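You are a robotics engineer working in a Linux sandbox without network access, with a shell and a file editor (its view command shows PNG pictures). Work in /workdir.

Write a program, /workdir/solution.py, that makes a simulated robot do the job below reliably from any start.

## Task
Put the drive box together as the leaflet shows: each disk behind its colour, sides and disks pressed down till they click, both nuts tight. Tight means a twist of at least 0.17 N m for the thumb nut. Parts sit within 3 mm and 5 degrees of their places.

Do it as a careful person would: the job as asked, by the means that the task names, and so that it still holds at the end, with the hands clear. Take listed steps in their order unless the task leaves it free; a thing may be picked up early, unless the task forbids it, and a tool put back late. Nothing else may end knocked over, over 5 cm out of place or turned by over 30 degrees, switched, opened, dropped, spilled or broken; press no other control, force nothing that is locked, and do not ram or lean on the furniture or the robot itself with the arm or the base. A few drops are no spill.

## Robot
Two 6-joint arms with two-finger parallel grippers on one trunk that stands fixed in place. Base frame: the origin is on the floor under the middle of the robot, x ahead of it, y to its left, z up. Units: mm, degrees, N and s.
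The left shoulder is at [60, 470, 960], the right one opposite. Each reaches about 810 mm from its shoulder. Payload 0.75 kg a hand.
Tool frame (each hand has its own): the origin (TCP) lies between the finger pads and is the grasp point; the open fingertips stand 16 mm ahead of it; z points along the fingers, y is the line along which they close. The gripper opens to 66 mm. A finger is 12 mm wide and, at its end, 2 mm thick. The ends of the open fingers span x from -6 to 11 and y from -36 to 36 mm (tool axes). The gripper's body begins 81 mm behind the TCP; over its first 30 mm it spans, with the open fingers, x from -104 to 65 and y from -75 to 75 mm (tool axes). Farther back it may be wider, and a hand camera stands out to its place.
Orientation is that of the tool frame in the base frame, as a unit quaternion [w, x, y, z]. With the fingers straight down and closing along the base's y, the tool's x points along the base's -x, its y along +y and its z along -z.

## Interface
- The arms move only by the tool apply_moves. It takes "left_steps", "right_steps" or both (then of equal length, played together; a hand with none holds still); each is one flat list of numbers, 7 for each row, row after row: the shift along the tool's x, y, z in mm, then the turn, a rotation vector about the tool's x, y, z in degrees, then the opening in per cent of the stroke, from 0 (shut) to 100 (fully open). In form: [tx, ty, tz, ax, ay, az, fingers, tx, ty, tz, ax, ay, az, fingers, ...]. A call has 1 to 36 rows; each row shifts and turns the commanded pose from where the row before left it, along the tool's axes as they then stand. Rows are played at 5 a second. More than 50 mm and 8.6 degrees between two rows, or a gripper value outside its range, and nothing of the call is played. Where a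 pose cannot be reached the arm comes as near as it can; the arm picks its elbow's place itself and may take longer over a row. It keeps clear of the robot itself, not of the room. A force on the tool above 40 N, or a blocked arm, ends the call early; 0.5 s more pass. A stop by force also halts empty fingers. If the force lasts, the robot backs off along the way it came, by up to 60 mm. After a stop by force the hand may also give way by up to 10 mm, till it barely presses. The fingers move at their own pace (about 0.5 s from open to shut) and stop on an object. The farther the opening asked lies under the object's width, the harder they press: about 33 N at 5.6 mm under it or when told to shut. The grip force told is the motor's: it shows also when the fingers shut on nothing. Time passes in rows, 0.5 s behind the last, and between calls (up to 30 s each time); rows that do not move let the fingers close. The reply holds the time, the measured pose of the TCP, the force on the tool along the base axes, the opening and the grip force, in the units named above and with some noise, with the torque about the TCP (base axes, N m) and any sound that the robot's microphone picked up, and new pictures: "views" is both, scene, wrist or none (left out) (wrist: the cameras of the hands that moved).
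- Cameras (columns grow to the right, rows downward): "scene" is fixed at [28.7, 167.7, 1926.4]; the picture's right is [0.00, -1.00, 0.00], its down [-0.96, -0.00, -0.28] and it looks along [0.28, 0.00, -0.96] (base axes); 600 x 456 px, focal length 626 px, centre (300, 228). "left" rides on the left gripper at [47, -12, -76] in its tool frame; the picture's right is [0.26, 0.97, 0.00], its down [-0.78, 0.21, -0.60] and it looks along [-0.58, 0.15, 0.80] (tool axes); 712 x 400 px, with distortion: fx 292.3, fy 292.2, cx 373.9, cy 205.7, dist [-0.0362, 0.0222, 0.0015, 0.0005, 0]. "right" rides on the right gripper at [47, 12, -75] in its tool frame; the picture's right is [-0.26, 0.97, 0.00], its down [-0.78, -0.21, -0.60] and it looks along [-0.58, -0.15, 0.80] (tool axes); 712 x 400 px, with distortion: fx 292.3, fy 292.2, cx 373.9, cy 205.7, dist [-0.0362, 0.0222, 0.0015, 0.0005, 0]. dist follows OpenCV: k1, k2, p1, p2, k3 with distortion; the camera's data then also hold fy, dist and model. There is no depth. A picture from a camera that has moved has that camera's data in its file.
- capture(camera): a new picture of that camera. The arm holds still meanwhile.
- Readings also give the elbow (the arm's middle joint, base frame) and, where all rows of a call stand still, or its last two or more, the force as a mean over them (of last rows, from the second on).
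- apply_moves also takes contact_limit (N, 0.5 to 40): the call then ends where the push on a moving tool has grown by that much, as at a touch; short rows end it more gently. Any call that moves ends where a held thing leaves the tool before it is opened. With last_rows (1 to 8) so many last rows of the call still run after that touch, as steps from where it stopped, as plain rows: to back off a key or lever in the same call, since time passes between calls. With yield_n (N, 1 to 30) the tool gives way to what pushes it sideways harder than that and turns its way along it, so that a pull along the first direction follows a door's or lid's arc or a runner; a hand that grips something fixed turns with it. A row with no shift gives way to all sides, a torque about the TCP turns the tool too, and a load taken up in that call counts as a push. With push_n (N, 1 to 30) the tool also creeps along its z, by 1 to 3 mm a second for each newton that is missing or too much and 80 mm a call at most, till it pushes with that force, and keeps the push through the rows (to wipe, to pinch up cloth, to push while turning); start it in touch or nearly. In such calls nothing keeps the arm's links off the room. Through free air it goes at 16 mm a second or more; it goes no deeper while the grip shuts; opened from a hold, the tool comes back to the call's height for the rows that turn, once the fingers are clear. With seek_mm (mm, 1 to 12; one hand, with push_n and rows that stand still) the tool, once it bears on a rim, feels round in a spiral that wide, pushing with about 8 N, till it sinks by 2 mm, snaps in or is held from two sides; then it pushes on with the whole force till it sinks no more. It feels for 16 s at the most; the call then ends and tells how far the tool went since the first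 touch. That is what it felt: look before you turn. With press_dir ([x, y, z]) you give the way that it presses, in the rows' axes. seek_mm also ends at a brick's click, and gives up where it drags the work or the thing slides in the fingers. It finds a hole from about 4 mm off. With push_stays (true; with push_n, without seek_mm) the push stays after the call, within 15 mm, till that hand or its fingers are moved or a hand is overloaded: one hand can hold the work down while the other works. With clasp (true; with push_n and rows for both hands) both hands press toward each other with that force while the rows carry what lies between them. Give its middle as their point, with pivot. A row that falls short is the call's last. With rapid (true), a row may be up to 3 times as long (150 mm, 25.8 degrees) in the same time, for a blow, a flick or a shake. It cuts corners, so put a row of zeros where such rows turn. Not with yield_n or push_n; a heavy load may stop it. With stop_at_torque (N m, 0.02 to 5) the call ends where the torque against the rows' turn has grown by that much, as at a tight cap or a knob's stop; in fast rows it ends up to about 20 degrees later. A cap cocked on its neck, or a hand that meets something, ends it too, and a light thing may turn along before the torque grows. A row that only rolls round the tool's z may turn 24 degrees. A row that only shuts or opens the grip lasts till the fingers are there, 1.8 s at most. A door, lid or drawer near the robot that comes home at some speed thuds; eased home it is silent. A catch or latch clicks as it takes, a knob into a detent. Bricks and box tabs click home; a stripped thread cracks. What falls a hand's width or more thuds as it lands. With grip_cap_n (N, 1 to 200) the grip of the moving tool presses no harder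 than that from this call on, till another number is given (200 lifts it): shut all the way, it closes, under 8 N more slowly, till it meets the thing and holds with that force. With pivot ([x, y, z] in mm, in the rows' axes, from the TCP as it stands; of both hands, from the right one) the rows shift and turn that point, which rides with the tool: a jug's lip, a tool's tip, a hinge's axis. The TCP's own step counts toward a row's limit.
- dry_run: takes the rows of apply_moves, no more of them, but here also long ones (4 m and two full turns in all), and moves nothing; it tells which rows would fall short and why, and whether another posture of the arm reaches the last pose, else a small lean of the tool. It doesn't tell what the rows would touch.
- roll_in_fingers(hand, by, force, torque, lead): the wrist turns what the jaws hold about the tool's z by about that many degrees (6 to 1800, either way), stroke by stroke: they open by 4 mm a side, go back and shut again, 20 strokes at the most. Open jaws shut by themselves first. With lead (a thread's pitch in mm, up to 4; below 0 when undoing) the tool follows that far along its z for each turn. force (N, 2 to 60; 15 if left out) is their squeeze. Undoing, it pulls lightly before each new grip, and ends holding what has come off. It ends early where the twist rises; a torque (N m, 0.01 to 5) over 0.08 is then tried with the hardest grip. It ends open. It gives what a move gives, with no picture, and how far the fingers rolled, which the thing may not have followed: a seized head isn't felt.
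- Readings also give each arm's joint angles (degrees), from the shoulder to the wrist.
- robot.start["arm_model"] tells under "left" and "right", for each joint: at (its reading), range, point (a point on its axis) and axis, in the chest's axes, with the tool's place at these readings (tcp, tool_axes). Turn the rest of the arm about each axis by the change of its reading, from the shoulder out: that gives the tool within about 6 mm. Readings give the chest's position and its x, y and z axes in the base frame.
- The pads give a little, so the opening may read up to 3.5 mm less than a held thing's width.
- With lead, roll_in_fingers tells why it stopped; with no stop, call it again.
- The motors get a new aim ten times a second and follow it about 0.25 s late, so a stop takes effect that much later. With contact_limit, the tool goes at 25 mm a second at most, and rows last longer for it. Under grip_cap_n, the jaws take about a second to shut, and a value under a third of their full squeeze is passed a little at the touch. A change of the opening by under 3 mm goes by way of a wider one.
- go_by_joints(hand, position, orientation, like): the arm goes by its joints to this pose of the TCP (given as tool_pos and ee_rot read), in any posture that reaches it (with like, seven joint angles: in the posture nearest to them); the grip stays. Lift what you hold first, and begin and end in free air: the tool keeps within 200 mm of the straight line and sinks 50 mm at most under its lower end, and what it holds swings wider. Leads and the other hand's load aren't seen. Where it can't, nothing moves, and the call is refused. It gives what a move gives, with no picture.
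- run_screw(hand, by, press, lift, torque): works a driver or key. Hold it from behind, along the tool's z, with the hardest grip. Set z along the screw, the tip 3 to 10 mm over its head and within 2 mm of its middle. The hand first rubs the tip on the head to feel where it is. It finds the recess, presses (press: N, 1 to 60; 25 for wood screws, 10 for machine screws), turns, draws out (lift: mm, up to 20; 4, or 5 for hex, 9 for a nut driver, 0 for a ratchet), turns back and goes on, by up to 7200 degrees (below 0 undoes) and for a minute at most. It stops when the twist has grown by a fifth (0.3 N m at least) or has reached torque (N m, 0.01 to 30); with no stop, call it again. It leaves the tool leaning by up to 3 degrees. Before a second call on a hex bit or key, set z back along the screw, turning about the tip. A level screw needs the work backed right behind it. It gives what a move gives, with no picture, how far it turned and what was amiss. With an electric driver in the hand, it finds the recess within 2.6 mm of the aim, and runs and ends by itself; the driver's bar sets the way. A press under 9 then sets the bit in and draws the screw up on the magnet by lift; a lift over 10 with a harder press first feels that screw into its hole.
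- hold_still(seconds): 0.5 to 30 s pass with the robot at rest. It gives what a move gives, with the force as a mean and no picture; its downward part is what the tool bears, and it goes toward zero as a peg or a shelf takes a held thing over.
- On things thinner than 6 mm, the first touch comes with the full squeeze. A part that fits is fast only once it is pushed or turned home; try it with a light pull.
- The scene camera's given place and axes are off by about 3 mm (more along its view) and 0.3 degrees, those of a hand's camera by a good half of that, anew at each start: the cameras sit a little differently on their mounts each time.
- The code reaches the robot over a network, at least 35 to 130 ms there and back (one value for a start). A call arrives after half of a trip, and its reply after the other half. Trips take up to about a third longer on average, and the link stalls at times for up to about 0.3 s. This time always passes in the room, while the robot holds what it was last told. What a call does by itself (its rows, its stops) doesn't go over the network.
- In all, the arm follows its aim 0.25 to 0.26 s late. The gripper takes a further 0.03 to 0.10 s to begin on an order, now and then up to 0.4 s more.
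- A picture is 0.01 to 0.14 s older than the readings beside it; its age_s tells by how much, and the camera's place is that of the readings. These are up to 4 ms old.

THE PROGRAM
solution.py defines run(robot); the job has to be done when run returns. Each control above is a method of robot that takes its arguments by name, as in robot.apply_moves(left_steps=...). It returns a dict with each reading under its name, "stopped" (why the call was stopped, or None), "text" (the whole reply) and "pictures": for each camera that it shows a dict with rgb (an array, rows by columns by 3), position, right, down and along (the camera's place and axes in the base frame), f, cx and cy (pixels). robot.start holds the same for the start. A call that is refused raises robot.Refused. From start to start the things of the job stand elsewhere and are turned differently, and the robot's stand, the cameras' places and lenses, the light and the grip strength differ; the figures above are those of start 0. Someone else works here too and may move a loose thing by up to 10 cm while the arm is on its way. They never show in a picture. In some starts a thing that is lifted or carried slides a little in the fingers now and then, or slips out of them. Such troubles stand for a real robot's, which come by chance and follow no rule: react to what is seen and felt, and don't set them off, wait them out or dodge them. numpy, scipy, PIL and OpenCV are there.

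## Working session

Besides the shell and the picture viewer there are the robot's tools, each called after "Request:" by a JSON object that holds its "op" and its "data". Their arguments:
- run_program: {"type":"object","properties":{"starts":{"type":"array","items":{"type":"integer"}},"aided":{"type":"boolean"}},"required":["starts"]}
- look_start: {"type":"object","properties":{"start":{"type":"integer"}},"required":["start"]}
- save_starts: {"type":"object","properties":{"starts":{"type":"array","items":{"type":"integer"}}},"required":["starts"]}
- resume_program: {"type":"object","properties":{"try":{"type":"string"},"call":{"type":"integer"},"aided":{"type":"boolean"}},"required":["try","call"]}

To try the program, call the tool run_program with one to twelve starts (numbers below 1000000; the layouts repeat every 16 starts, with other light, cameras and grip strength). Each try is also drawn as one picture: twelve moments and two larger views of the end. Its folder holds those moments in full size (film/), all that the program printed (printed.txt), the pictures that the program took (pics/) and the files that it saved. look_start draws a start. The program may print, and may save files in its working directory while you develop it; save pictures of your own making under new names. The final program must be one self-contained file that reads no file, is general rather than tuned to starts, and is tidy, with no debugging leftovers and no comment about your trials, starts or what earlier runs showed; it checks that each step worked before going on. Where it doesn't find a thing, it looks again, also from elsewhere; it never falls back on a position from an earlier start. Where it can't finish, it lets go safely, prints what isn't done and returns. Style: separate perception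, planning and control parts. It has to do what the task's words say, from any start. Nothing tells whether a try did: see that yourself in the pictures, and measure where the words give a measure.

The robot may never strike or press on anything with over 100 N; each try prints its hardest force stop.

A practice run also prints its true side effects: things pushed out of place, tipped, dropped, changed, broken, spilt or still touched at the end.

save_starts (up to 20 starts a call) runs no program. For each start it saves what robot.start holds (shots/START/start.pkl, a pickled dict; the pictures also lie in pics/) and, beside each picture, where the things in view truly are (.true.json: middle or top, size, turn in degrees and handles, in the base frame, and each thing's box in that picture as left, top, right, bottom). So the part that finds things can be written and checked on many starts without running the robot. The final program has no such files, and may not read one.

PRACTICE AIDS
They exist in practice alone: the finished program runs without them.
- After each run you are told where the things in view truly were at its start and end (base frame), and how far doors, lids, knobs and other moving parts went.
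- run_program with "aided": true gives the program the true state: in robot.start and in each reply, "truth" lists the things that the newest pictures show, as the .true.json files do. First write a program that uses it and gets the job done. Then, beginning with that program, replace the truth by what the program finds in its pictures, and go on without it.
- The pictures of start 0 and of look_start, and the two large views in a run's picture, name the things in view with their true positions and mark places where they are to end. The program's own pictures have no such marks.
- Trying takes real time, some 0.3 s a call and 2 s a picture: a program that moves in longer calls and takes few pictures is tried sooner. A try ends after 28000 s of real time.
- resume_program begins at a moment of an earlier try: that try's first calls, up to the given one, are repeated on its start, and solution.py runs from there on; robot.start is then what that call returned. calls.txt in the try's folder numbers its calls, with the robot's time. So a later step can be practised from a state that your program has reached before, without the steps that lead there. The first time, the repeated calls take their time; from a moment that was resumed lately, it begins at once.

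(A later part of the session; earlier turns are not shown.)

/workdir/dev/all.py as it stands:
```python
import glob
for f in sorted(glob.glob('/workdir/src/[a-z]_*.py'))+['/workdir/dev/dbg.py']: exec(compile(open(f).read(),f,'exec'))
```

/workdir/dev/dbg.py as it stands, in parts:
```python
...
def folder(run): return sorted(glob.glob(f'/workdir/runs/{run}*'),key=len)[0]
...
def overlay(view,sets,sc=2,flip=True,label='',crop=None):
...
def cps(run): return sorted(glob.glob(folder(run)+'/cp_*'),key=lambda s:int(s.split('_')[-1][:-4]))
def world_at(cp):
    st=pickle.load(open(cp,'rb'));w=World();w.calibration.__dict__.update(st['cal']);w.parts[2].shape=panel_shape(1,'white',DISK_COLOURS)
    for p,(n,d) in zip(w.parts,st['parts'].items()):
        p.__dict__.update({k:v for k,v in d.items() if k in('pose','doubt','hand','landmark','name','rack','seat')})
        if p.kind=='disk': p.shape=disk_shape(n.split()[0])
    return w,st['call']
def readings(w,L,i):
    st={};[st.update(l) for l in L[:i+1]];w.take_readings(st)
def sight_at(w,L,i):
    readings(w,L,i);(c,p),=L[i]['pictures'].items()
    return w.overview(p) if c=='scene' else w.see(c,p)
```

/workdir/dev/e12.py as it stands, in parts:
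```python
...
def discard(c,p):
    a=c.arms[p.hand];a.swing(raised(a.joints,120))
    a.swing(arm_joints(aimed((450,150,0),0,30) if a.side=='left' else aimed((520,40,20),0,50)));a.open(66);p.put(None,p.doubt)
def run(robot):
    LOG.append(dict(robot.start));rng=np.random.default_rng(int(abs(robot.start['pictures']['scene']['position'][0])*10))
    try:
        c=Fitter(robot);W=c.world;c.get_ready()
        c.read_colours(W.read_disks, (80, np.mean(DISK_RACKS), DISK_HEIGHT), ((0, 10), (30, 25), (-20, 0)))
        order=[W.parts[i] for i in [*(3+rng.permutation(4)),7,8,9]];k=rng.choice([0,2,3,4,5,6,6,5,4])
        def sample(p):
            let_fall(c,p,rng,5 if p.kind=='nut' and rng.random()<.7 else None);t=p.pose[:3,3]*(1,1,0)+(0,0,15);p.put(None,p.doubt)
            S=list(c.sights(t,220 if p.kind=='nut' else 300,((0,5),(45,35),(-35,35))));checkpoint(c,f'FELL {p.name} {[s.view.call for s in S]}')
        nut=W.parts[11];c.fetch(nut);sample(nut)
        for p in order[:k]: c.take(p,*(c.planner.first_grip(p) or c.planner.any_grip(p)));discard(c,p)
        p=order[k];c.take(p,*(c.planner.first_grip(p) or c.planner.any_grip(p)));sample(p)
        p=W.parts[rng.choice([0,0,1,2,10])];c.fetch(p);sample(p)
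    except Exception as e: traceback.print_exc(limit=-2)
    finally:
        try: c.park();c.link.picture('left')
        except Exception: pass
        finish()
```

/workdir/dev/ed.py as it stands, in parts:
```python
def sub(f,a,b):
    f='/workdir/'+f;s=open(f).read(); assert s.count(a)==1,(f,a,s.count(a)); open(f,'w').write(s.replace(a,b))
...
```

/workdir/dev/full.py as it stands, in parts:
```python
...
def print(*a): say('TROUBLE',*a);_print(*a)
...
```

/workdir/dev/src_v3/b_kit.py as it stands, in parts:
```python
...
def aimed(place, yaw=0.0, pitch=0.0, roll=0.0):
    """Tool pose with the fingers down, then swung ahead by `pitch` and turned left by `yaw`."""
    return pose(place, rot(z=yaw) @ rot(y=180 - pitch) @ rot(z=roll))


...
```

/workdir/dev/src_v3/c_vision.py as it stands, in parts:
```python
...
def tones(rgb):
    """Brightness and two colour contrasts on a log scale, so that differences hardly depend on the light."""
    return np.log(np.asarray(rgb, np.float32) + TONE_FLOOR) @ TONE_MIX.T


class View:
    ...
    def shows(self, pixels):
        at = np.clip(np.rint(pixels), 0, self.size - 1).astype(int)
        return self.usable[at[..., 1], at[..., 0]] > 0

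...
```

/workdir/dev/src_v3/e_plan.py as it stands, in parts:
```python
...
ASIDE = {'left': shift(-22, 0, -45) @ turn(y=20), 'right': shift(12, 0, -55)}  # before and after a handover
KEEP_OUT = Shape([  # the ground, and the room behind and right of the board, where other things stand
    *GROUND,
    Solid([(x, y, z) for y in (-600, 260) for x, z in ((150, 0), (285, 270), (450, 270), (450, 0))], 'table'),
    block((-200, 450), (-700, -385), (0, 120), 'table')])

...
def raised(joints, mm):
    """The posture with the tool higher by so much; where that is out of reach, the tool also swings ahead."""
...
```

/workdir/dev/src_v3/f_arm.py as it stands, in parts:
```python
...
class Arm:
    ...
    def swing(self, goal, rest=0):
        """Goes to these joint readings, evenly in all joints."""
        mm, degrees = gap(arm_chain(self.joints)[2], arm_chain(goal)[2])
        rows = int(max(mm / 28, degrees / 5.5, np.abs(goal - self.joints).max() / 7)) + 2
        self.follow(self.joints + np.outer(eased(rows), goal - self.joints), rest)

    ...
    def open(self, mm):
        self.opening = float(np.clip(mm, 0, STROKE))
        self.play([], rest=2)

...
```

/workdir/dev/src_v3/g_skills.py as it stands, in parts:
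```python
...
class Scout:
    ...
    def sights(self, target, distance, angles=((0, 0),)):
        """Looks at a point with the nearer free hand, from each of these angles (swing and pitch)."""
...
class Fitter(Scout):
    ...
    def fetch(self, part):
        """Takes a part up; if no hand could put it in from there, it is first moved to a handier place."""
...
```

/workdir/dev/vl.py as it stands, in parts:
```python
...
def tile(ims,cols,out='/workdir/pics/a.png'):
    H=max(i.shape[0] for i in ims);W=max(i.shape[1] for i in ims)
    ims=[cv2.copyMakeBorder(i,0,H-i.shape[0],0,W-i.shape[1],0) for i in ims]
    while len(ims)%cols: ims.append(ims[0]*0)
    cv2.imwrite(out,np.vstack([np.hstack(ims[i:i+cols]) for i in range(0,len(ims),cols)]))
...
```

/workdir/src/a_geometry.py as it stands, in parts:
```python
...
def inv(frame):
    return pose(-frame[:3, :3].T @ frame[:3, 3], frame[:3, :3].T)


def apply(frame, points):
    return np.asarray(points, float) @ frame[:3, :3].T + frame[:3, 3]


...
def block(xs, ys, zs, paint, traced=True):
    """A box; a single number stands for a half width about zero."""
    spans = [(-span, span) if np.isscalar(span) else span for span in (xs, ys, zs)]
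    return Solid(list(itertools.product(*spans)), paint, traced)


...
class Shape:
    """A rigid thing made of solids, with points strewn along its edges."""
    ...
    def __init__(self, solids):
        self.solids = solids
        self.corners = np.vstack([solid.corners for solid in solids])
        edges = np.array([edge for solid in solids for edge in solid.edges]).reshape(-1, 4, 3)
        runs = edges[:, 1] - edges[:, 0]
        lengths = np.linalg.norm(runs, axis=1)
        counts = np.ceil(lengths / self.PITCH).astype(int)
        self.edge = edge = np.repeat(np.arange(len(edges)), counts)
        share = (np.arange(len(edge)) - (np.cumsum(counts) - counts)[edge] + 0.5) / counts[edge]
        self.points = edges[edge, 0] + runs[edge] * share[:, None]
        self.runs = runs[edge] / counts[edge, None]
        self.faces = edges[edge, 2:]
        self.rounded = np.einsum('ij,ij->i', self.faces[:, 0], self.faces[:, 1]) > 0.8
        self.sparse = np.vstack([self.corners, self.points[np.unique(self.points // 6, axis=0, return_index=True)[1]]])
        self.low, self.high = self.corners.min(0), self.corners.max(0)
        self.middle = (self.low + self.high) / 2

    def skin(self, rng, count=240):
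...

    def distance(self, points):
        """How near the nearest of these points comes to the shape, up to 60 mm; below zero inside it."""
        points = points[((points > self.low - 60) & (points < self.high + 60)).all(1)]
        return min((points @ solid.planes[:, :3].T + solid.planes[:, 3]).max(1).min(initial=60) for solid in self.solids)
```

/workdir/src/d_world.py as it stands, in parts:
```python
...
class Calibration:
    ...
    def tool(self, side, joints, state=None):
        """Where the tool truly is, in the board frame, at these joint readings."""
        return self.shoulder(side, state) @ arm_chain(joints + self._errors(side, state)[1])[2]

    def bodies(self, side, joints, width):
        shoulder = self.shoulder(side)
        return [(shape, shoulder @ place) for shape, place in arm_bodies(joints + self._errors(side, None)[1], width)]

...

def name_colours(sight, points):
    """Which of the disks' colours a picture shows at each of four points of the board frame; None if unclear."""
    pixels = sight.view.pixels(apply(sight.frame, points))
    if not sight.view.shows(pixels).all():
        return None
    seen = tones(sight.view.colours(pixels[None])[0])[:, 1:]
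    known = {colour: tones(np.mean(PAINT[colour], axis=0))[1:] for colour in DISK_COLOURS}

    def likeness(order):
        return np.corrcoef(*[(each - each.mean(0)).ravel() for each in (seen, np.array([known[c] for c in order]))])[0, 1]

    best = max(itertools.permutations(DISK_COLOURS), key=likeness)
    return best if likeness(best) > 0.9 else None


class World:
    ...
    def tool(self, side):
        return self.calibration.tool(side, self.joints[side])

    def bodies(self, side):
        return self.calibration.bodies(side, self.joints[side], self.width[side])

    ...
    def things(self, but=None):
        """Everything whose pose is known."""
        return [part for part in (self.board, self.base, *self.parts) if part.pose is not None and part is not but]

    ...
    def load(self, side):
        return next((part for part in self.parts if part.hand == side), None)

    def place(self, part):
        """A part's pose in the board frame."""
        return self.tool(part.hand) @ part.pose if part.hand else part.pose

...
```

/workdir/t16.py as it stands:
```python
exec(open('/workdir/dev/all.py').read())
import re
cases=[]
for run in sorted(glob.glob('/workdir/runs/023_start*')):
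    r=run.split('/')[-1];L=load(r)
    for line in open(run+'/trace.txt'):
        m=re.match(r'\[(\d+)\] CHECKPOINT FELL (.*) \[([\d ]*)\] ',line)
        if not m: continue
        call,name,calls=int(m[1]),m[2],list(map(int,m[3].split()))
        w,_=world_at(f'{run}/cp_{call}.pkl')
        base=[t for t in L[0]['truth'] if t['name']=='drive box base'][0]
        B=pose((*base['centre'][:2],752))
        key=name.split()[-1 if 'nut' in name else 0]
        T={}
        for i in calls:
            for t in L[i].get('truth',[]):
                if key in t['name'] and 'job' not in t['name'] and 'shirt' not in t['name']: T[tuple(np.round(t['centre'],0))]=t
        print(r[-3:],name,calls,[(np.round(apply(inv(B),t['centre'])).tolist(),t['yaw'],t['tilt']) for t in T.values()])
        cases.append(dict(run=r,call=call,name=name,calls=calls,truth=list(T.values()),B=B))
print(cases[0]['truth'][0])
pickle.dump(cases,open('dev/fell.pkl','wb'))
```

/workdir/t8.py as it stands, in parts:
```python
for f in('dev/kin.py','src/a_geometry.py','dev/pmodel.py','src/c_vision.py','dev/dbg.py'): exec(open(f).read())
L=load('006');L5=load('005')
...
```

View /workdir/pics/a.png

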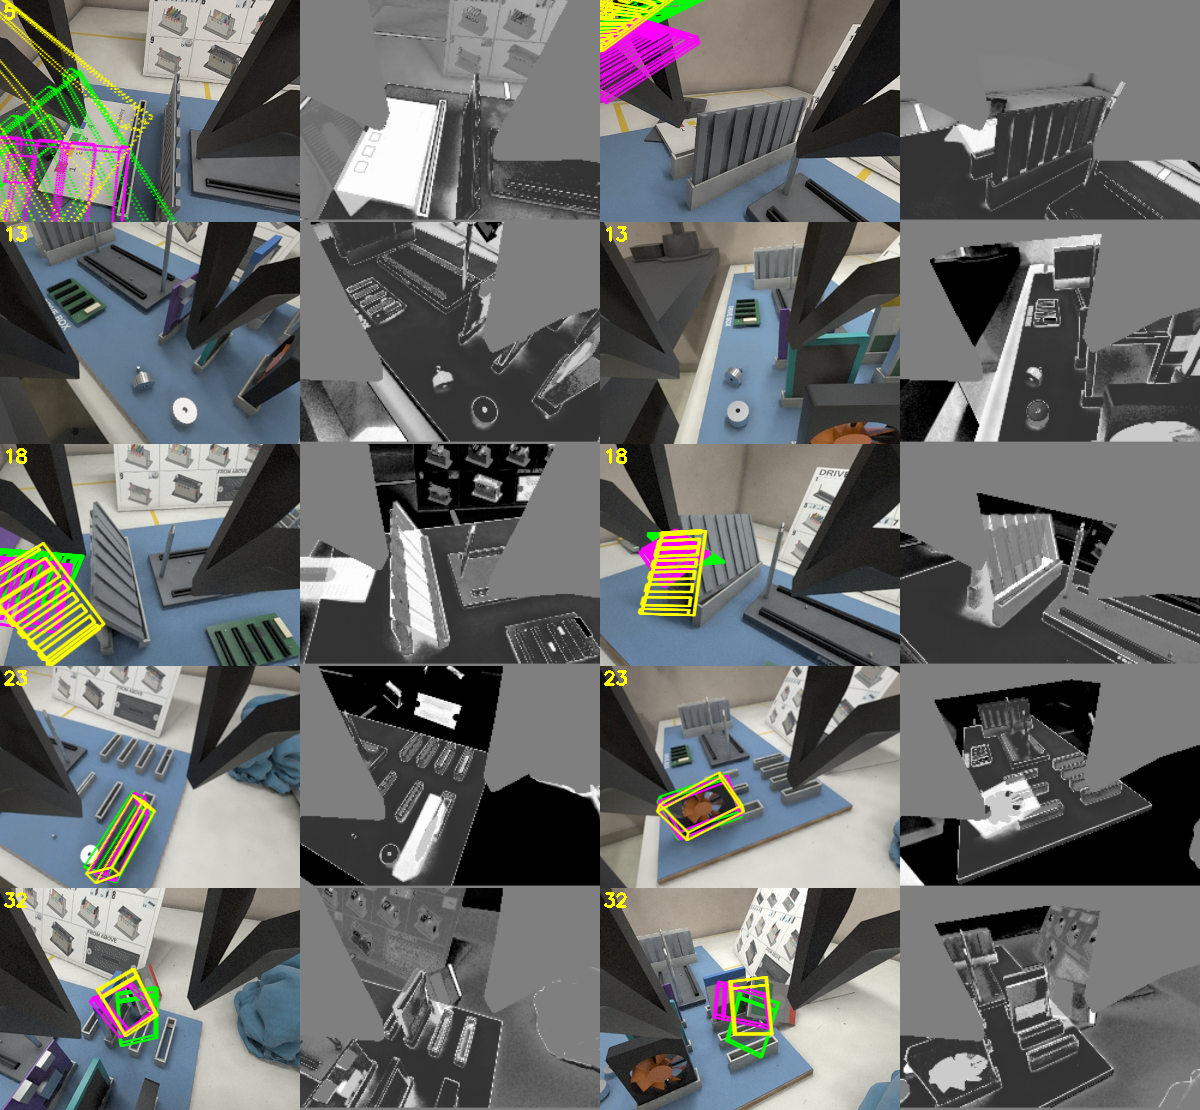

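```bash
cd /workdir && cp dev/src_v3/a_geometry.py dev/src_v3/d_world.py src/ && python3 - <<'E'
s=open('dev/e12.py').read()
s=s.replace("S=list(c.sights(t,220 if p.kind=='nut' else 300,((0,5),(45,35),(-35,35))))","S=[s for ang in ((0,5),(50,35),(-45,35)) for d in ((0,0,0),(-40,0,0),(0,40,0)) for s in c.sights(t+d,230 if p.kind=='nut' else 310,[ang])]")
s=s.replace("k=rng.choice([0,2,3,4,5,6,6,5,4])","k=rng.choice([0,1,2,3,4,5,6,5])")
s=s.replace("p=W.parts[rng.choice([0,0,1,2,10])];c.fetch(p);sample(p)","""p=W.parts[rng.choice([1,2])]
        if p is W.parts[2]: c.fetch(W.parts[1]);discard(c,W.parts[1])
        c.fetch(p);sample(p)""")
s=s.replace("a.swing(raised(a.joints,120))","a.swing(raised(a.joints,160))").replace("aimed((450,150,0),0,30)","aimed((450,260,60),0,30)")
open('dev/e13.py','w').write(s)
E
sh dev/mk.sh e13
```

```text
(no output)
```

Request:
{"op": "run_program", "data": {"starts": [320,321,322,323,325,328,329,331], "aided": true}}

```text
start 320: the program ran to its end; ended at 279 s after 154 calls; force stops 1, the hardest at 40 N; side effects: store back is still touched; store disk2 was dropped, not set down; store disk1 was dropped, not set down; store disk0 was dropped, not set down; picture: runs/025_start320/film.png
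truly, at the start (base frame, mm): backplane board middle [300.0, 225.0, 764.0], turned -90.0 degrees; fan cassette middle [380.0, -61.0, 802.0], turned -90.0 degrees; dust filter middle [380.0, -1.0, 802.0], turned -90.0 degrees; controller card middle [380.0, 53.0, 802.0], turned -90.0 degrees; drive box lid middle [415.0, 505.0, 762.0], turned 0.0 degrees; front side panel middle [415.0, 427.0, 807.0], turned 0.0 degrees; rear side panel middle [415.0, 378.0, 807.0], turned 0.0 degrees; red disk drive middle [500.0, -19.0, 805.0], turned -90.0 degrees; yellow disk drive middle [500.0, 65.0, 805.0], turned -90.0 degrees; green disk drive middle [500.0, -61.0, 805.0], turned -90.0 degrees; blue disk drive middle [500.0, 23.0, 805.0], turned -90.0 degrees; thumb nut middle [310.0, 68.0, 760.0], turned -86.0 degrees; thumb nut middle [290.0, -20.0, 760.0], turned -90.0 degrees; drive box base middle [420.0, 225.0, 821.0], turned -90.0 degrees; blue job board middle [405.0, 225.0, 762.0], turned -90.0 degrees
truly, at the end (base frame, mm): backplane board middle [300.0, 225.0, 764.0], turned -90.0 degrees; fan cassette middle [380.0, -61.0, 802.0], turned -90.0 degrees; dust filter middle [380.0, -1.0, 802.0], turned -90.0 degrees; controller card middle [380.0, 53.0, 802.0], turned -90.0 degrees; drive box lid middle [415.0, 505.0, 762.0], turned 0.0 degrees; front side panel middle [415.0, 427.0, 807.0], turned 0.0 degrees; rear side panel middle [318.0, 530.0, 976.0], turned 2.0 degrees; red disk drive middle [460.0, 678.0, 775.0], turned -96.0 degrees; yellow disk drive middle [679.0, 654.0, 775.0], turned -94.0 degrees; green disk drive middle [508.0, -24.0, 806.0], turned -90.0 degrees; blue disk drive middle [500.0, 26.0, 806.0], turned -90.0 degrees; thumb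 nut middle [308.0, 73.0, 760.0], turned -78.0 degrees; thumb nut middle [290.0, -20.0, 760.0], turned -90.0 degrees; drive box base middle [420.0, 225.0, 821.0], turned -90.0 degrees; blue job board middle [405.0, 225.0, 762.0], turned -90.0 degrees
Traceback (most recent call last):
  File "solution.py", line 2058, in _p
    r=_play(self,aims,rest,**o);LOG[-1].update(side=self.side,aim=self.aim.copy(),q=self.joints.copy(),sense=self.sense.copy(),tool=self.tool,tag=TAG[0]);return r
  File "solution.py", line 1434, in play
    raise Trouble(f'the {self.side} arm was stopped: {reply["stopped"] or "out of reach"}')
<run_path>.Trouble: the left arm was stopped: stopped in row 15 (left hand): the force on the tool passed its limit at 40 N (the readings are from after the stop); the commanded pose is now the measured one

start 321: the program ran to its end; ended at 304 s after 161 calls; force stops 0; side effects: none; picture: runs/025_start321/film.png
truly, at the start (base frame, mm): backplane board middle [300.0, 125.0, 764.0], turned -90.0 degrees; fan cassette middle [380.0, -161.0, 802.0], turned -90.0 degrees; dust filter middle [380.0, -101.0, 802.0], turned -90.0 degrees; controller card middle [380.0, -47.0, 802.0], turned -90.0 degrees; drive box lid middle [498.0, 421.0, 762.0], turned 14.0 degrees; front side panel middle [415.0, 327.0, 807.0], turned 0.0 degrees; rear side panel middle [415.0, 278.0, 807.0], turned 0.0 degrees; red disk drive middle [500.0, -119.0, 805.0], turned -90.0 degrees; yellow disk drive middle [500.0, -35.0, 805.0], turned -90.0 degrees; green disk drive middle [500.0, -161.0, 805.0], turned -90.0 degrees; blue disk drive middle [500.0, -77.0, 805.0], turned -90.0 degrees; thumb nut middle [290.0, -50.0, 760.0], turned -90.0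 degrees; thumb nut middle [290.0, -120.0, 760.0], turned -90.0 degrees; drive box base middle [420.0, 125.0, 821.0], turned -90.0 degrees; blue job board middle [405.0, 125.0, 762.0], turned -90.0 degrees; drive box leaflet middle [715.0, 106.0, 873.0], turned -100.0 degrees
truly, at the end (base frame, mm): backplane board middle [300.0, 125.0, 764.0], turned -90.0 degrees; fan cassette middle [380.0, -161.0, 802.0], turned -90.0 degrees; dust filter middle [380.0, -101.0, 802.0], turned -90.0 degrees; controller card middle [380.0, -47.0, 802.0], turned -90.0 degrees; drive box lid middle [498.0, 421.0, 762.0], turned 14.0 degrees; front side panel middle [415.0, 327.0, 807.0], turned 0.0 degrees; rear side panel middle [415.0, 278.0, 807.0], turned 0.0 degrees; red disk drive middle [500.0, -122.0, 805.0], turned -90.0 degrees; yellow disk drive middle [494.0, -73.0, 804.0], turned -91.0 degrees; green disk drive middle [500.0, -161.0, 805.0], turned -90.0 degrees; blue disk drive middle [596.0, -415.0, 785.0], turned -117.0 degrees; thumb nut middle [314.0, -88.0, 760.0], turned 149.0 degrees; thumb nut middle [290.0, -120.0, 760.0], turned -90.0 degrees; blue staff t-shirt middle [626.0, -364.0, 778.0], its own corners (two of the hem, then the upper outer ends) [[532.0, -374.0, 743.0], [638.0, -346.0, 742.0], [552.0, -506.0, 752.0], [558.0, -306.0, 741.0]], the middle of its top edge [737.0, -397.0, 745.0], 12% lying open
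Traceback (most recent call last):
  File "solution.py", line 2058, in _p
    r=_play(self,aims,rest,**o);LOG[-1].update(side=self.side,aim=self.aim.copy(),q=self.joints.copy(),sense=self.sense.copy(),tool=self.tool,tag=TAG[0]);return r
  File "solution.py", line 1434, in play
    raise Trouble(f'the {self.side} arm was stopped: {reply["stopped"] or "out of reach"}')
<run_path>.Trouble: the left arm was stopped: stopped in row 10 (left hand): the held thing left the tool; the commanded pose is now the measured one

start 322: the program ran to its end; ended at 401 s after 207 calls; force stops 0; side effects: none; picture: runs/025_start322/film.png
truly, at the start (base frame, mm): backplane board middle [350.0, 125.0, 764.0], turned -90.0 degrees; fan cassette middle [430.0, -161.0, 802.0], turned -90.0 degrees; dust filter middle [430.0, -101.0, 802.0], turned -90.0 degrees; controller card middle [430.0, -47.0, 802.0], turned -90.0 degrees; drive box lid middle [524.0, 484.0, 761.0], turned -105.0 degrees; front side panel middle [465.0, 327.0, 807.0], turned 0.0 degrees; rear side panel middle [465.0, 278.0, 807.0], turned 0.0 degrees; red disk drive middle [550.0, -119.0, 805.0], turned -90.0 degrees; yellow disk drive middle [550.0, -35.0, 805.0], turned -90.0 degrees; green disk drive middle [550.0, -161.0, 805.0], turned -90.0 degrees; blue disk drive middle [550.0, -77.0, 805.0], turned -90.0 degrees; thumb nut middle [332.0, -61.0, 760.0], turned -56.0 degrees; thumb nut middle [333.0, -134.0, 760.0], turned 150.0 degrees; drive box base middle [470.0, 125.0, 821.0], turned -90.0 degrees; blue job board middle [455.0, 125.0, 762.0], turned -90.0 degrees
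truly, at the end (base frame, mm): backplane board middle [350.0, 125.0, 764.0], turned -90.0 degrees; fan cassette middle [430.0, -161.0, 802.0], turned -90.0 degrees; dust filter middle [430.0, -101.0, 802.0], turned -90.0 degrees; controller card middle [430.0, -47.0, 802.0], turned -90.0 degrees; drive box lid middle [524.0, 484.0, 761.0], turned -105.0 degrees; front side panel middle [465.0, 327.0, 807.0], turned 0.0 degrees; rear side panel middle [465.0, 297.0, 823.0], turned 0.0 degrees; red disk drive middle [534.0, -431.0, 775.0], turned -95.0 degrees; yellow disk drive middle [559.0, -77.0, 779.0], turned -128.0 degrees; green disk drive middle [758.0, -460.0, 756.0], turned -80.0 degrees; blue disk drive middle [743.0, -460.0, 767.0], turned -80.0 degrees; thumb nut middle [328.0, -58.0, 760.0], turned -57.0 degrees; thumb nut middle [333.0, -133.0, 760.0], turned 150.0 degrees

start 323: the program ran to its end; ended at 242 s after 126 calls; force stops 0; side effects: store disk1 is still touched; picture: runs/025_start323/film.png
truly, at the start (base frame, mm): backplane board middle [350.0, 125.0, 764.0], turned -90.0 degrees; fan cassette middle [430.0, -161.0, 802.0], turned -90.0 degrees; dust filter middle [430.0, -101.0, 802.0], turned -90.0 degrees; controller card middle [430.0, -47.0, 802.0], turned -90.0 degrees; drive box lid middle [444.0, 458.0, 762.0], turned 30.0 degrees; front side panel middle [465.0, 327.0, 807.0], turned 0.0 degrees; rear side panel middle [465.0, 278.0, 807.0], turned 0.0 degrees; red disk drive middle [550.0, -119.0, 805.0], turned -90.0 degrees; yellow disk drive middle [550.0, -35.0, 805.0], turned -90.0 degrees; green disk drive middle [550.0, -161.0, 805.0], turned -90.0 degrees; blue disk drive middle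 [550.0, -77.0, 805.0], turned -90.0 degrees; thumb nut middle [340.0, -50.0, 760.0], turned -90.0 degrees; thumb nut middle [340.0, -120.0, 760.0], turned -90.0 degrees; drive box base middle [470.0, 125.0, 821.0], turned -90.0 degrees; blue job board middle [455.0, 125.0, 762.0], turned -90.0 degrees
truly, at the end (base frame, mm): backplane board middle [350.0, 125.0, 764.0], turned -90.0 degrees; fan cassette middle [430.0, -161.0, 802.0], turned -90.0 degrees; dust filter middle [430.0, -101.0, 802.0], turned -90.0 degrees; controller card middle [430.0, -47.0, 802.0], turned -90.0 degrees; drive box lid middle [444.0, 458.0, 762.0], turned 30.0 degrees; front side panel middle [465.0, 327.0, 807.0], turned 0.0 degrees; rear side panel middle [465.0, 278.0, 807.0], turned 0.0 degrees; red disk drive middle [618.0, -493.0, 752.0], turned 6.0 degrees; yellow disk drive middle [288.0, 532.0, 973.0], turned -89.0 degrees; green disk drive middle [584.0, -380.0, 765.0], turned -172.0 degrees; blue disk drive middle [550.0, -77.0, 805.0], turned -90.0 degrees; thumb nut middle [348.0, -66.0, 763.0], turned -147.0 degrees; thumb nut middle [340.0, -120.0, 760.0], turned -90.0 degrees
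Traceback (most recent call last):
  File "solution.py", line 2058, in _p
    r=_play(self,aims,rest,**o);LOG[-1].update(side=self.side,aim=self.aim.copy(),q=self.joints.copy(),sense=self.sense.copy(),tool=self.tool,tag=TAG[0]);return r
  File "solution.py", line 1434, in play
    raise Trouble(f'the {self.side} arm was stopped: {reply["stopped"] or "out of reach"}')
<run_path>.Trouble: the left arm was stopped: stopped in row 27 (left hand): the arm was blocked (hand on something outside); the commanded pose is now the measured one

start 325: the program ran to its end; ended at 274 s after 144 calls; force stops 0; side effects: store card is still touched; store disk1 was dropped, not set down; store disk0 was dropped, not set down; store disk3 was dropped, not set down; store disk2 was dropped, not set down; picture: runs/025_start325/film.png
truly, at the start (base frame, mm): backplane board middle [400.0, 125.0, 764.0], turned -90.0 degrees; fan cassette middle [480.0, -161.0, 802.0], turned -90.0 degrees; dust filter middle [480.0, -101.0, 802.0], turned -90.0 degrees; controller card middle [480.0, -47.0, 802.0], turned -90.0 degrees; drive box lid middle [536.0, 484.0, 761.0], turned 57.0 degrees; front side panel middle [515.0, 327.0, 807.0], turned 0.0 degrees; rear side panel middle [515.0, 278.0, 807.0], turned 0.0 degrees; red disk drive middle [600.0, -119.0, 805.0], turned -90.0 degrees; yellow disk drive middle [600.0, -35.0, 805.0], turned -90.0 degrees; green disk drive middle [600.0, -161.0, 805.0], turned -90.0 degrees; blue disk drive middle [600.0, -77.0, 805.0], turned -90.0 degrees; thumb nut middle [390.0, -50.0, 760.0], turned -90.0 degrees; thumb nut middle [406.0, -117.0, 760.0], turned -175.0 degrees; drive box base middle [520.0, 125.0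, 821.0], turned -90.0 degrees; blue job board middle [505.0, 125.0, 762.0], turned -90.0 degrees
truly, at the end (base frame, mm): backplane board middle [400.0, 125.0, 764.0], turned -90.0 degrees; fan cassette middle [480.0, -161.0, 802.0], turned -90.0 degrees; dust filter middle [480.0, -101.0, 802.0], turned -90.0 degrees; controller card middle [287.0, 535.0, 975.0], turned -93.0 degrees; drive box lid middle [536.0, 484.0, 761.0], turned 57.0 degrees; front side panel middle [515.0, 327.0, 807.0], turned 0.0 degrees; rear side panel middle [515.0, 278.0, 807.0], turned 0.0 degrees; red disk drive middle [700.0, -418.0, 773.0], turned -131.0 degrees; yellow disk drive middle [703.0, -491.0, 753.0], turned 48.0 degrees; green disk drive middle [513.0, -487.0, 745.0], turned 125.0 degrees; blue disk drive middle [677.0, -418.0, 774.0], turned -131.0 degrees; thumb nut middle [390.0, -50.0, 760.0], turned -90.0 degrees; thumb nut middle [413.0, -116.0, 760.0], turned -176.0 degrees
Traceback (most recent call last):
  File "solution.py", line 2058, in _p
    r=_play(self,aims,rest,**o);LOG[-1].update(side=self.side,aim=self.aim.copy(),q=self.joints.copy(),sense=self.sense.copy(),tool=self.tool,tag=TAG[0]);return r
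  File "solution.py", line 1434, in play
    raise Trouble(f'the {self.side} arm was stopped: {reply["stopped"] or "out of reach"}')
<run_path>.Trouble: the left arm was stopped: stopped in row 27 (left hand): the arm was blocked (hand on something outside); the commanded pose is now the measured one

start 328: the program ran to its end; ended at 287 s after 146 calls; force stops 0; side effects: store back is still touched; picture: runs/025_start328/film.png
truly, at the start (base frame, mm): backplane board middle [400.0, 175.0, 764.0], turned -90.0 degrees; fan cassette middle [480.0, -111.0, 802.0], turned -90.0 degrees; dust filter middle [480.0, -51.0, 802.0], turned -90.0 degrees; controller card middle [480.0, 3.0, 802.0], turned -90.0 degrees; drive box lid middle [522.0, 543.0, 760.0], turned -75.0 degrees; front side panel middle [515.0, 377.0, 807.0], turned 0.0 degrees; rear side panel middle [515.0, 328.0, 807.0], turned 0.0 degrees; red disk drive middle [600.0, -69.0, 805.0], turned -90.0 degrees; yellow disk drive middle [600.0, 15.0, 805.0], turned -90.0 degrees; green disk drive middle [600.0, -111.0, 805.0], turned -90.0 degrees; blue disk drive middle [600.0, -27.0, 805.0], turned -90.0 degrees; thumb nut middle [390.0, 0.0, 760.0], turned -90.0 degrees; thumb nut middle [383.0, -84.0, 760.0], turned 16.0 degrees; drive box base middle [520.0, 175.0, 821.0], turned -90.0 degrees; blue job board middle [505.0, 175.0, 762.0], turned -90.0 degrees
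truly, at the end (base frame, mm): backplane board middle [400.0, 175.0, 764.0], turned -90.0 degrees; fan cassette middle [480.0, -111.0, 802.0], turned -90.0 degrees; dust filter middle [480.0, -51.0, 802.0], turned -90.0 degrees; controller card middle [480.0, 3.0, 802.0], turned -90.0 degrees; drive box lid middle [522.0, 543.0, 760.0], turned -75.0 degrees; front side panel middle [515.0, 377.0, 807.0], turned 0.0 degrees; rear side panel middle [319.0, 527.0, 972.0], turned 0.0 degrees; red disk drive middle [600.0, -69.0, 805.0], turned -90.0 degrees; yellow disk drive middle [600.0, 37.0, 811.0], turned -90.0 degrees; green disk drive middle [600.0, -111.0, 805.0], turned -90.0 degrees; blue disk drive middle [600.0, -27.0, 805.0], turned -90.0 degrees
Traceback (most recent call last):
  File "solution.py", line 2058, in _p
    r=_play(self,aims,rest,**o);LOG[-1].update(side=self.side,aim=self.aim.copy(),q=self.joints.copy(),sense=self.sense.copy(),tool=self.tool,tag=TAG[0]);return r
  File "solution.py", line 1434, in play
    raise Trouble(f'the {self.side} arm was stopped: {reply["stopped"] or "out of reach"}')
<run_path>.Trouble: the left arm was stopped: stopped in row 16 (left hand): the arm was blocked (hand on something outside); the commanded pose is now the measured one

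start 329: the program ran to its end; ended at 213 s after 112 calls; force stops 0; side effects: store disk0 on the floor; picture: runs/025_start329/film.png
truly, at the start (base frame, mm): backplane board middle [350.0, 175.0, 764.0], turned -90.0 degrees; fan cassette middle [430.0, -111.0, 802.0], turned -90.0 degrees; dust filter middle [430.0, -51.0, 802.0], turned -90.0 degrees; controller card middle [430.0, 3.0, 802.0], turned -90.0 degrees; drive box lid middle [434.0, 545.0, 759.0], turned -20.0 degrees; front side panel middle [465.0, 377.0, 807.0], turned 0.0 degrees; rear side panel middle [465.0, 328.0, 807.0], turned 0.0 degrees; red disk drive middle [550.0, -69.0, 805.0], turned -90.0 degrees; yellow disk drive middle [550.0, 15.0, 805.0], turned -90.0 degrees; green disk drive middle [550.0, -111.0, 805.0], turned -90.0 degrees; blue disk drive middle [550.0, -27.0, 805.0], turned -90.0 degrees; thumb nut middle [340.0, 0.0, 760.0], turned -90.0 degrees; thumb nut middle [354.0, -66.0, 760.0], turned 29.0 degrees; drive box base middle [470.0, 175.0, 821.0], turned -90.0 degrees; blue job board middle [455.0, 175.0, 762.0], turned -90.0 degrees; drive box leaflet middle [747.0, 146.0, 873.0], turned -91.0 degrees
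truly, at the end (base frame, mm): backplane board middle [350.0, 175.0, 764.0], turned -90.0 degrees; fan cassette middle [430.0, -111.0, 802.0], turned -90.0 degrees; dust filter middle [430.0, -51.0, 802.0], turned -90.0 degrees; controller card middle [430.0, 2.0, 802.0], turned -90.0 degrees; drive box lid middle [434.0, 545.0, 759.0], turned -20.0 degrees; front side panel middle [465.0, 377.0, 807.0], turned 0.0 degrees; rear side panel middle [465.0, 328.0, 807.0], turned 0.0 degrees; yellow disk drive middle [493.0, 27.0, 789.0], turned -126.0 degrees; green disk drive middle [550.0, -111.0, 805.0], turned -90.0 degrees; blue disk drive middle [550.0, -27.0, 805.0], turned -90.0 degrees; thumb nut middle [379.0, 9.0, 760.0], turned -54.0 degrees; thumb nut middle [354.0, -66.0, 760.0], turned 29.0 degrees
Traceback (most recent call last):
  File "solution.py", line 2058, in _p
    r=_play(self,aims,rest,**o);LOG[-1].update(side=self.side,aim=self.aim.copy(),q=self.joints.copy(),sense=self.sense.copy(),tool=self.tool,tag=TAG[0]);return r
  File "solution.py", line 1434, in play
    raise Trouble(f'the {self.side} arm was stopped: {reply["stopped"] or "out of reach"}')
<run_path>.Trouble: the left arm was stopped: stopped in row 7 (left hand): the held thing left the tool; the commanded pose is now the measured one

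start 331: the program ran to its end; ended at 191 s after 101 calls; force stops 0; side effects: store disk1 is still touched; picture: runs/025_start331/film.png
truly, at the start (base frame, mm): backplane board middle [250.0, 125.0, 764.0], turned -90.0 degrees; fan cassette middle [330.0, -161.0, 802.0], turned -90.0 degrees; dust filter middle [330.0, -101.0, 802.0], turned -90.0 degrees; controller card middle [330.0, -47.0, 802.0], turned -90.0 degrees; drive box lid middle [301.0, 470.0, 762.0], turned -9.0 degrees; front side panel middle [365.0, 327.0, 807.0], turned 0.0 degrees; rear side panel middle [365.0, 278.0, 807.0], turned 0.0 degrees; red disk drive middle [450.0, -119.0, 805.0], turned -90.0 degrees; yellow disk drive middle [450.0, -35.0, 805.0], turned -90.0 degrees; green disk drive middle [450.0, -161.0, 805.0], turned -90.0 degrees; blue disk drive middle [450.0, -77.0, 805.0], turned -90.0 degrees; thumb nut middle [249.0, -66.0, 760.0], turned 61.0 degrees; thumb nut middle [240.0, -120.0, 760.0], turned -90.0 degrees; drive box base middle [370.0, 125.0, 821.0], turned -90.0 degrees; blue job board middle [355.0, 125.0, 762.0], turned -90.0 degrees; drive box leaflet middle [657.0, 76.0, 873.0], turned -94.0 degrees
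truly, at the end (base frame, mm): backplane board middle [250.0, 125.0, 764.0], turned -90.0 degrees; fan cassette middle [330.0, -161.0, 802.0], turned -90.0 degrees; dust filter middle [330.0, -101.0, 802.0], turned -90.0 degrees; controller card middle [330.0, -47.0, 802.0], turned -90.0 degrees; drive box lid middle [301.0, 470.0, 762.0], turned -9.0 degrees; front side panel middle [365.0, 327.0, 807.0], turned 0.0 degrees; rear side panel middle [365.0, 278.0, 807.0], turned 0.0 degrees; red disk drive middle [450.0, -119.0, 805.0], turned -90.0 degrees; yellow disk drive middle [281.0, 540.0, 982.0], turned -87.0 degrees; green disk drive middle [450.0, -161.0, 805.0], turned -90.0 degrees; blue disk drive middle [450.0, -77.0, 805.0], turned -90.0 degrees; thumb nut middle [250.0, -68.0, 760.0], turned 59.0 degrees; thumb nut middle [240.0, -120.0, 760.0], turned -90.0 degrees; blue staff t-shirt middle [577.0, -365.0, 784.0], its own corners (two of the hem, then the upper outer ends) [[483.0, -373.0, 743.0], [587.0, -347.0, 742.0], [496.0, -494.0, 752.0], [508.0, -306.0, 741.0]], the middle of its top edge [687.0, -397.0, 745.0], 12% lying open
Traceback (most recent call last):
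  File "solution.py", line 2058, in _p
    r=_play(self,aims,rest,**o);LOG[-1].update(side=self.side,aim=self.aim.copy(),q=self.joints.copy(),sense=self.sense.copy(),tool=self.tool,tag=TAG[0]);return r
  File "solution.py", line 1434, in play
    raise Trouble(f'the {self.side} arm was stopped: {reply["stopped"] or "out of reach"}')
<run_path>.Trouble: the left arm was stopped: stopped in row 27 (left hand): the arm was blocked (hand on something outside); the commanded pose is now the measured one
```

```bash
cd /workdir && cat > t22.py <<'E'
exec(open('/workdir/dev/all.py').read())
for run in sorted(glob.glob('/workdir/runs/025_start*')):
    r=run.split('/')[-1];L=load(r);w,_=world_at(cps(r)[-1])
    for i,l in enumerate(L):
        if l.get('stopped') and 'left the' not in l['stopped']:
            readings(w,L,i);c=np.vstack([apply(p,s.corners) for s,p in w.bodies('left')]);print(r,c[c[:,1].argmax()],w.tool('left')[:3,3],l['left_contact_force'])
E
python3 t22.py; for s in 321 329; do f=runs/025_start$s/trace.txt; k=$(grep -n "STOPPED.*left the tool" $f | cut -d: -f1); sed -n "$((k-2)),$((k+1))p" $f | cut -c1-110; done; sed -i "s/023_start/025_start/; s/fell.pkl/fell2.pkl/" t16.py; python3 t16.py | cut -c1-200
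```

```text
025_start320 [ 76.43 527.23 368.19] [ 98.16 445.22 269.37] [4.2, 0.2, 0.5]
025_start323 [ 75.34 530.54 348.31] [124.59 445.56 263.96] [-8.4, -2.0, -3.7]
025_start325 [ 19.77 530.86 355.05] [ 65.82 445.08 269.71] [-9.5, -2.8, -4.2]
025_start328 [-26.47 529.   349.21] [ 31.16 437.77 277.67] [-7.7, -3.6, -3.6]
025_start331 [163.06 529.65 352.9 ] [213.78 445.06 269.03] [-8.2, -2.0, -4.3]
[155]  mv l tip [-19.2 151.4 90.7] w 21.8 F [0 -1 3] Mz -0.04 tw -0.04 g 0.1
[156]  mv l tip [-19.3 151.6 90.6] w 6.3 F [2 0 6] Mz -0.03 tw -0.03 g 33.2
[157] STOPPED stopped in row 10 (left hand): the held thing left the tool; the commanded pose is now the measu
[157]  mv l [-41.4 153.7 34.0 -0.3 0.0 90.3] w 0.0 F [1 0 3] Mz 0.02 tw 0.02 g 25.8
[106]  mv l [80.2 -214.0 29.6 0.0 -0.3 0.1] w 8.7 F [-1 1 -4] Mz -0.05 tw 0.05 g 33.5
[107] SOUND thud
[107] STOPPED stopped in row 7 (left hand): the held thing left the tool; the commanded pose is now the measur
[107]  mv l [97.6 -235.7 166.4 -9.8 -8.4 -0.0] w 0.0 F [0 0 2] Mz -0.03 tw 0.05 g 25.5
320 left nut [53, 56, 59, 62, 65, 68, 71, 74, 77] [([-112.0, -152.0, 8.0], -78.0, 0), ([-130.0, -245.0, 8.0], -90.0, 0)]
320 green disk [115, 118, 121, 124, 127, 130, 134, 137, 140] [([88.0, -249.0, 54.0], -90.0, 51)]
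321 left nut [62, 65, 68, 71, 74, 77, 81, 84, 87] [([-106.0, -213.0, 8.0], 149.0, 180), ([-130.0, -245.0, 8.0], -90.0, 0)]
321 yellow disk [115, 118, 123, 128, 131, 136, 141, 144, 149] [([74.0, -198.0, 52.0], -91.0, 56)]
322 left nut [61, 64, 67, 70, 73, 76, 79, 82, 85] [([-142.0, -183.0, 8.0], -57.0, 0), ([-137.0, -259.0, 8.0], 150.0, 0)]
322 yellow disk [133, 136, 141, 146, 149, 154, 159, 162, 167] [([89.0, -202.0, 27.0], -128.0, 90)]
322 rear panel [180, 183, 186, 189, 192, 195, 198, 201, 204] [([-5.0, 172.0, 71.0], 0.0, 25)]
323 left nut [63, 66, 69, 72, 75, 78, 81, 84, 87] [([-122.0, -191.0, 11.0], -147.0, 90), ([-130.0, -245.0, 8.0], -90.0, 0)]
325 left nut [62, 65, 68, 71, 74, 77, 80, 83, 86] [([-130.0, -175.0, 8.0], -90.0, 0), ([-107.0, -241.0, 8.0], -176.0, 0)]
328 left nut [61, 64, 69, 74, 77, 82, 87, 90, 95] [([-358.0, -205.0, -697.0], 165.0, 37), ([-137.0, -259.0, 8.0], 16.0, 0)]
328 yellow disk [108, 111, 114, 117, 120, 123, 127, 130, 133] [([80.0, -138.0, 59.0], -90.0, 30)]
329 left nut [59, 62, 65, 68, 71, 74, 77, 80, 83] [([-91.0, -166.0, 8.0], -54.0, 180), ([-116.0, -241.0, 8.0], 29.0, 0)]
331 left nut [60, 63, 66, 69, 72, 75, 79, 82, 85] [([-120.0, -193.0, 8.0], 59.0, 0), ([-130.0, -245.0, 8.0], -90.0, 0)]
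{'name': 'thumb nut', 'centre': [308.0, 73.0, 760.0], 'size': [24.0, 24.0, 16.0], 'yaw': -78.0, 'tilt': 0, 'foot_top_z': [752.0, 768.0]}
```

```bash
cd /workdir && python3 - <<'E'
exec(open('dev/ed.py').read())
sub('src/e_plan.py','''KEEP_OUT = Shape([  # the ground, and the room behind and right of the board, where other things stand''','''KEEP_OUT = Shape([  # the ground, the room behind and right of the board, where other things stand, and the wall''')
sub('src/e_plan.py','''    block((-200, 450), (-700, -385), (0, 120), 'table')])''','''    block((-200, 450), (-700, -385), (0, 120), 'table'), block((-250, 450), (515, 700), (0, 700), 'table')])''')
sub('src/d_world.py','''def name_colours(''','''def relief(sight, *neighbours):
    """Points of the board frame on the edges that a picture shows, by where they lie in pictures from close by."""
    def tone(view):
        return tones(view.smooth) * np.float32([1, 2, 2])

    def patches(view, pixels):
        patch = cv2.remap(tone(view), pixels.astype(np.float32), None, cv2.INTER_LINEAR).reshape(len(pixels), -1, 9, 3)
        patch -= patch.mean(2, keepdims=True)
        return patch / np.sqrt((patch ** 2).sum((2, 3), keepdims=True) + 0.03 ** 2)

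    edges = cv2.Canny(np.clip(80 * tone(sight.view) + (-220, 128, 128), 0, 255).astype(np.uint8), 25, 50)
    pixels = np.argwhere((edges > 0) & (sight.view.usable > 0))[::2, ::-1][:20000]
    pixels = pixels[:, None] + 1.7 * np.array(list(itertools.product((0, -1, 1), repeat=2)))
    depths = 1 / np.linspace(1 / 110, 1 / 520, 260)
    rays, own = sight.view.rays(pixels), patches(sight.view, pixels)
    costs = 0
    for other in neighbours:
        frame, cost = other.frame @ inv(sight.frame), []
        for some in np.array_split(depths, 20):
            at = other.view.pixels(apply(frame, some[:, None, None] * rays[:, None]))
            unlike = ((patches(other.view, at.reshape(len(at), -1, 2)) - own) ** 2).sum((2, 3))
            cost.append(np.where(other.view.shows(at[:, :, 0]), unlike, 1))
        costs = costs + np.hstack(cost)
    best, least = costs.argmin(1), costs.min(1)
    rival = np.where(np.abs(np.arange(len(depths)) - best[:, None]) > 4, costs, np.inf).min(1)
    sure = (least < 0.25) & (rival > 1.5 * least + 0.04)
    return apply(inv(sight.frame), (rays[:, 0] * depths[best, None])[sure])


def name_colours(''')
sub('src/a_geometry.py','''    def distance(self, points):
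        """How near the nearest of these points comes to the shape, up to 60 mm; below zero inside it."""
        points = points[((points > self.low - 60) & (points < self.high + 60)).all(1)]
        return min((points @ solid.planes[:, :3].T + solid.planes[:, 3]).max(1).min(initial=60) for solid in self.solids)
''','''    def distances(self, points):
        """How far each of these points is from the shape; below zero inside it."""
        return np.min([(points @ solid.planes[:, :3].T + solid.planes[:, 3]).max(1) for solid in self.solids], axis=0)

    def distance(self, points):
        """How near the nearest of these points comes to the shape, up to 60 mm."""
        return self.distances(points[((points > self.low - 60) & (points < self.high + 60)).all(1)]).min(initial=60)
''')
sub('src/a_geometry.py','''        self.low, self.high = self.corners.min(0), self.corners.max(0)
''','''        self.low, self.high = self.corners.min(0), self.corners.max(0)
        self.middle = (self.low + self.high) / 2
''')
E
cat > t21.py <<'E'
exec(open('/workdir/dev/all.py').read())
cases=pickle.load(open('dev/fell2.pkl','rb'));ims=[]
for k in map(int,sys.argv[1:]):
    c=cases[k];L=load(c['run']);w,_=world_at(f"{folder(c['run'])}/cp_{c['call']}.pkl")
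    p=[p for p in w.parts if p.name==c['name']][0];S=[sight_at(w,L,i) for i in c['calls']]
    near=apply(p.rack,p.shape.middle) if p.rack is not None else np.array([-130,-210,20.])
    t=time.time();C=[relief(*S[i:i+3]) for i in (0,3,6)];t1=time.time()
    im=np.full((450,600,3),255,np.uint8);n=[]
    for P,col in zip(C,((0,0,255),(0,160,0),(255,0,0))):
        P=P[np.abs(P-near)[:,:2].max(1)<150]
        d=np.min([q.shape.distances(apply(inv(w.place(q)),P)) for q in w.things(but=p)],0);n.append((len(P),int((d>4).sum())))
        for (x,y,z),dd in zip(P-near*(1,1,0),d):
            for u,v in ((150-y,150-x),(150-y,430-z),(450+x,430-z)):
                if z<130: cv2.circle(im,(int(u),int(v)),0,col if dd>4 else (200,200,200))
    im[:222,300:]=overlay(S[0].view,[],.6,True,str(k),(110,30,610,400))
    print(k,p.name,[round(s.score,1) for s in S],round(t1-t,1),n);ims.append(im)
tile(ims,3)
E
python3 t21.py 1 3 5 6 7 10
```

```text
1 green disk [0.6, 0.6, 0.6, 0.7, 0.7, 0.6, 0.7, 0.7, 0.7] 15.8 [(1425, 622), (1134, 480), (727, 328)]
3 yellow disk [0.6, 0.7, 0.7, 0.6, 0.7, 0.8, 0.7, 0.8, 0.7] 14.8 [(698, 528), (125, 55), (209, 132)]
5 yellow disk [0.6, 0.7, 0.7, 0.7, 0.7, 0.8, 0.8, 0.8, 0.8] 15.9 [(584, 357), (216, 124), (326, 244)]
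6 rear panel [0.7, 0.7, 0.8, 0.6, 0.7, 0.6, 0.7, 0.7, 0.7] 18.0 [(1556, 784), (1300, 655), (538, 109)]
7 left nut [0.8, 0.8, 0.8, 0.8, 0.7, 0.8, 0.8, 0.8, 0.8] 19.6 [(877, 68), (430, 49), (1070, 86)]
10 yellow disk [0.8, 0.8, 0.8, 0.8, 0.8, 0.7, 0.7, 0.7, 0.7] 20.0 [(1447, 165), (695, 142), (1774, 1077)]
```

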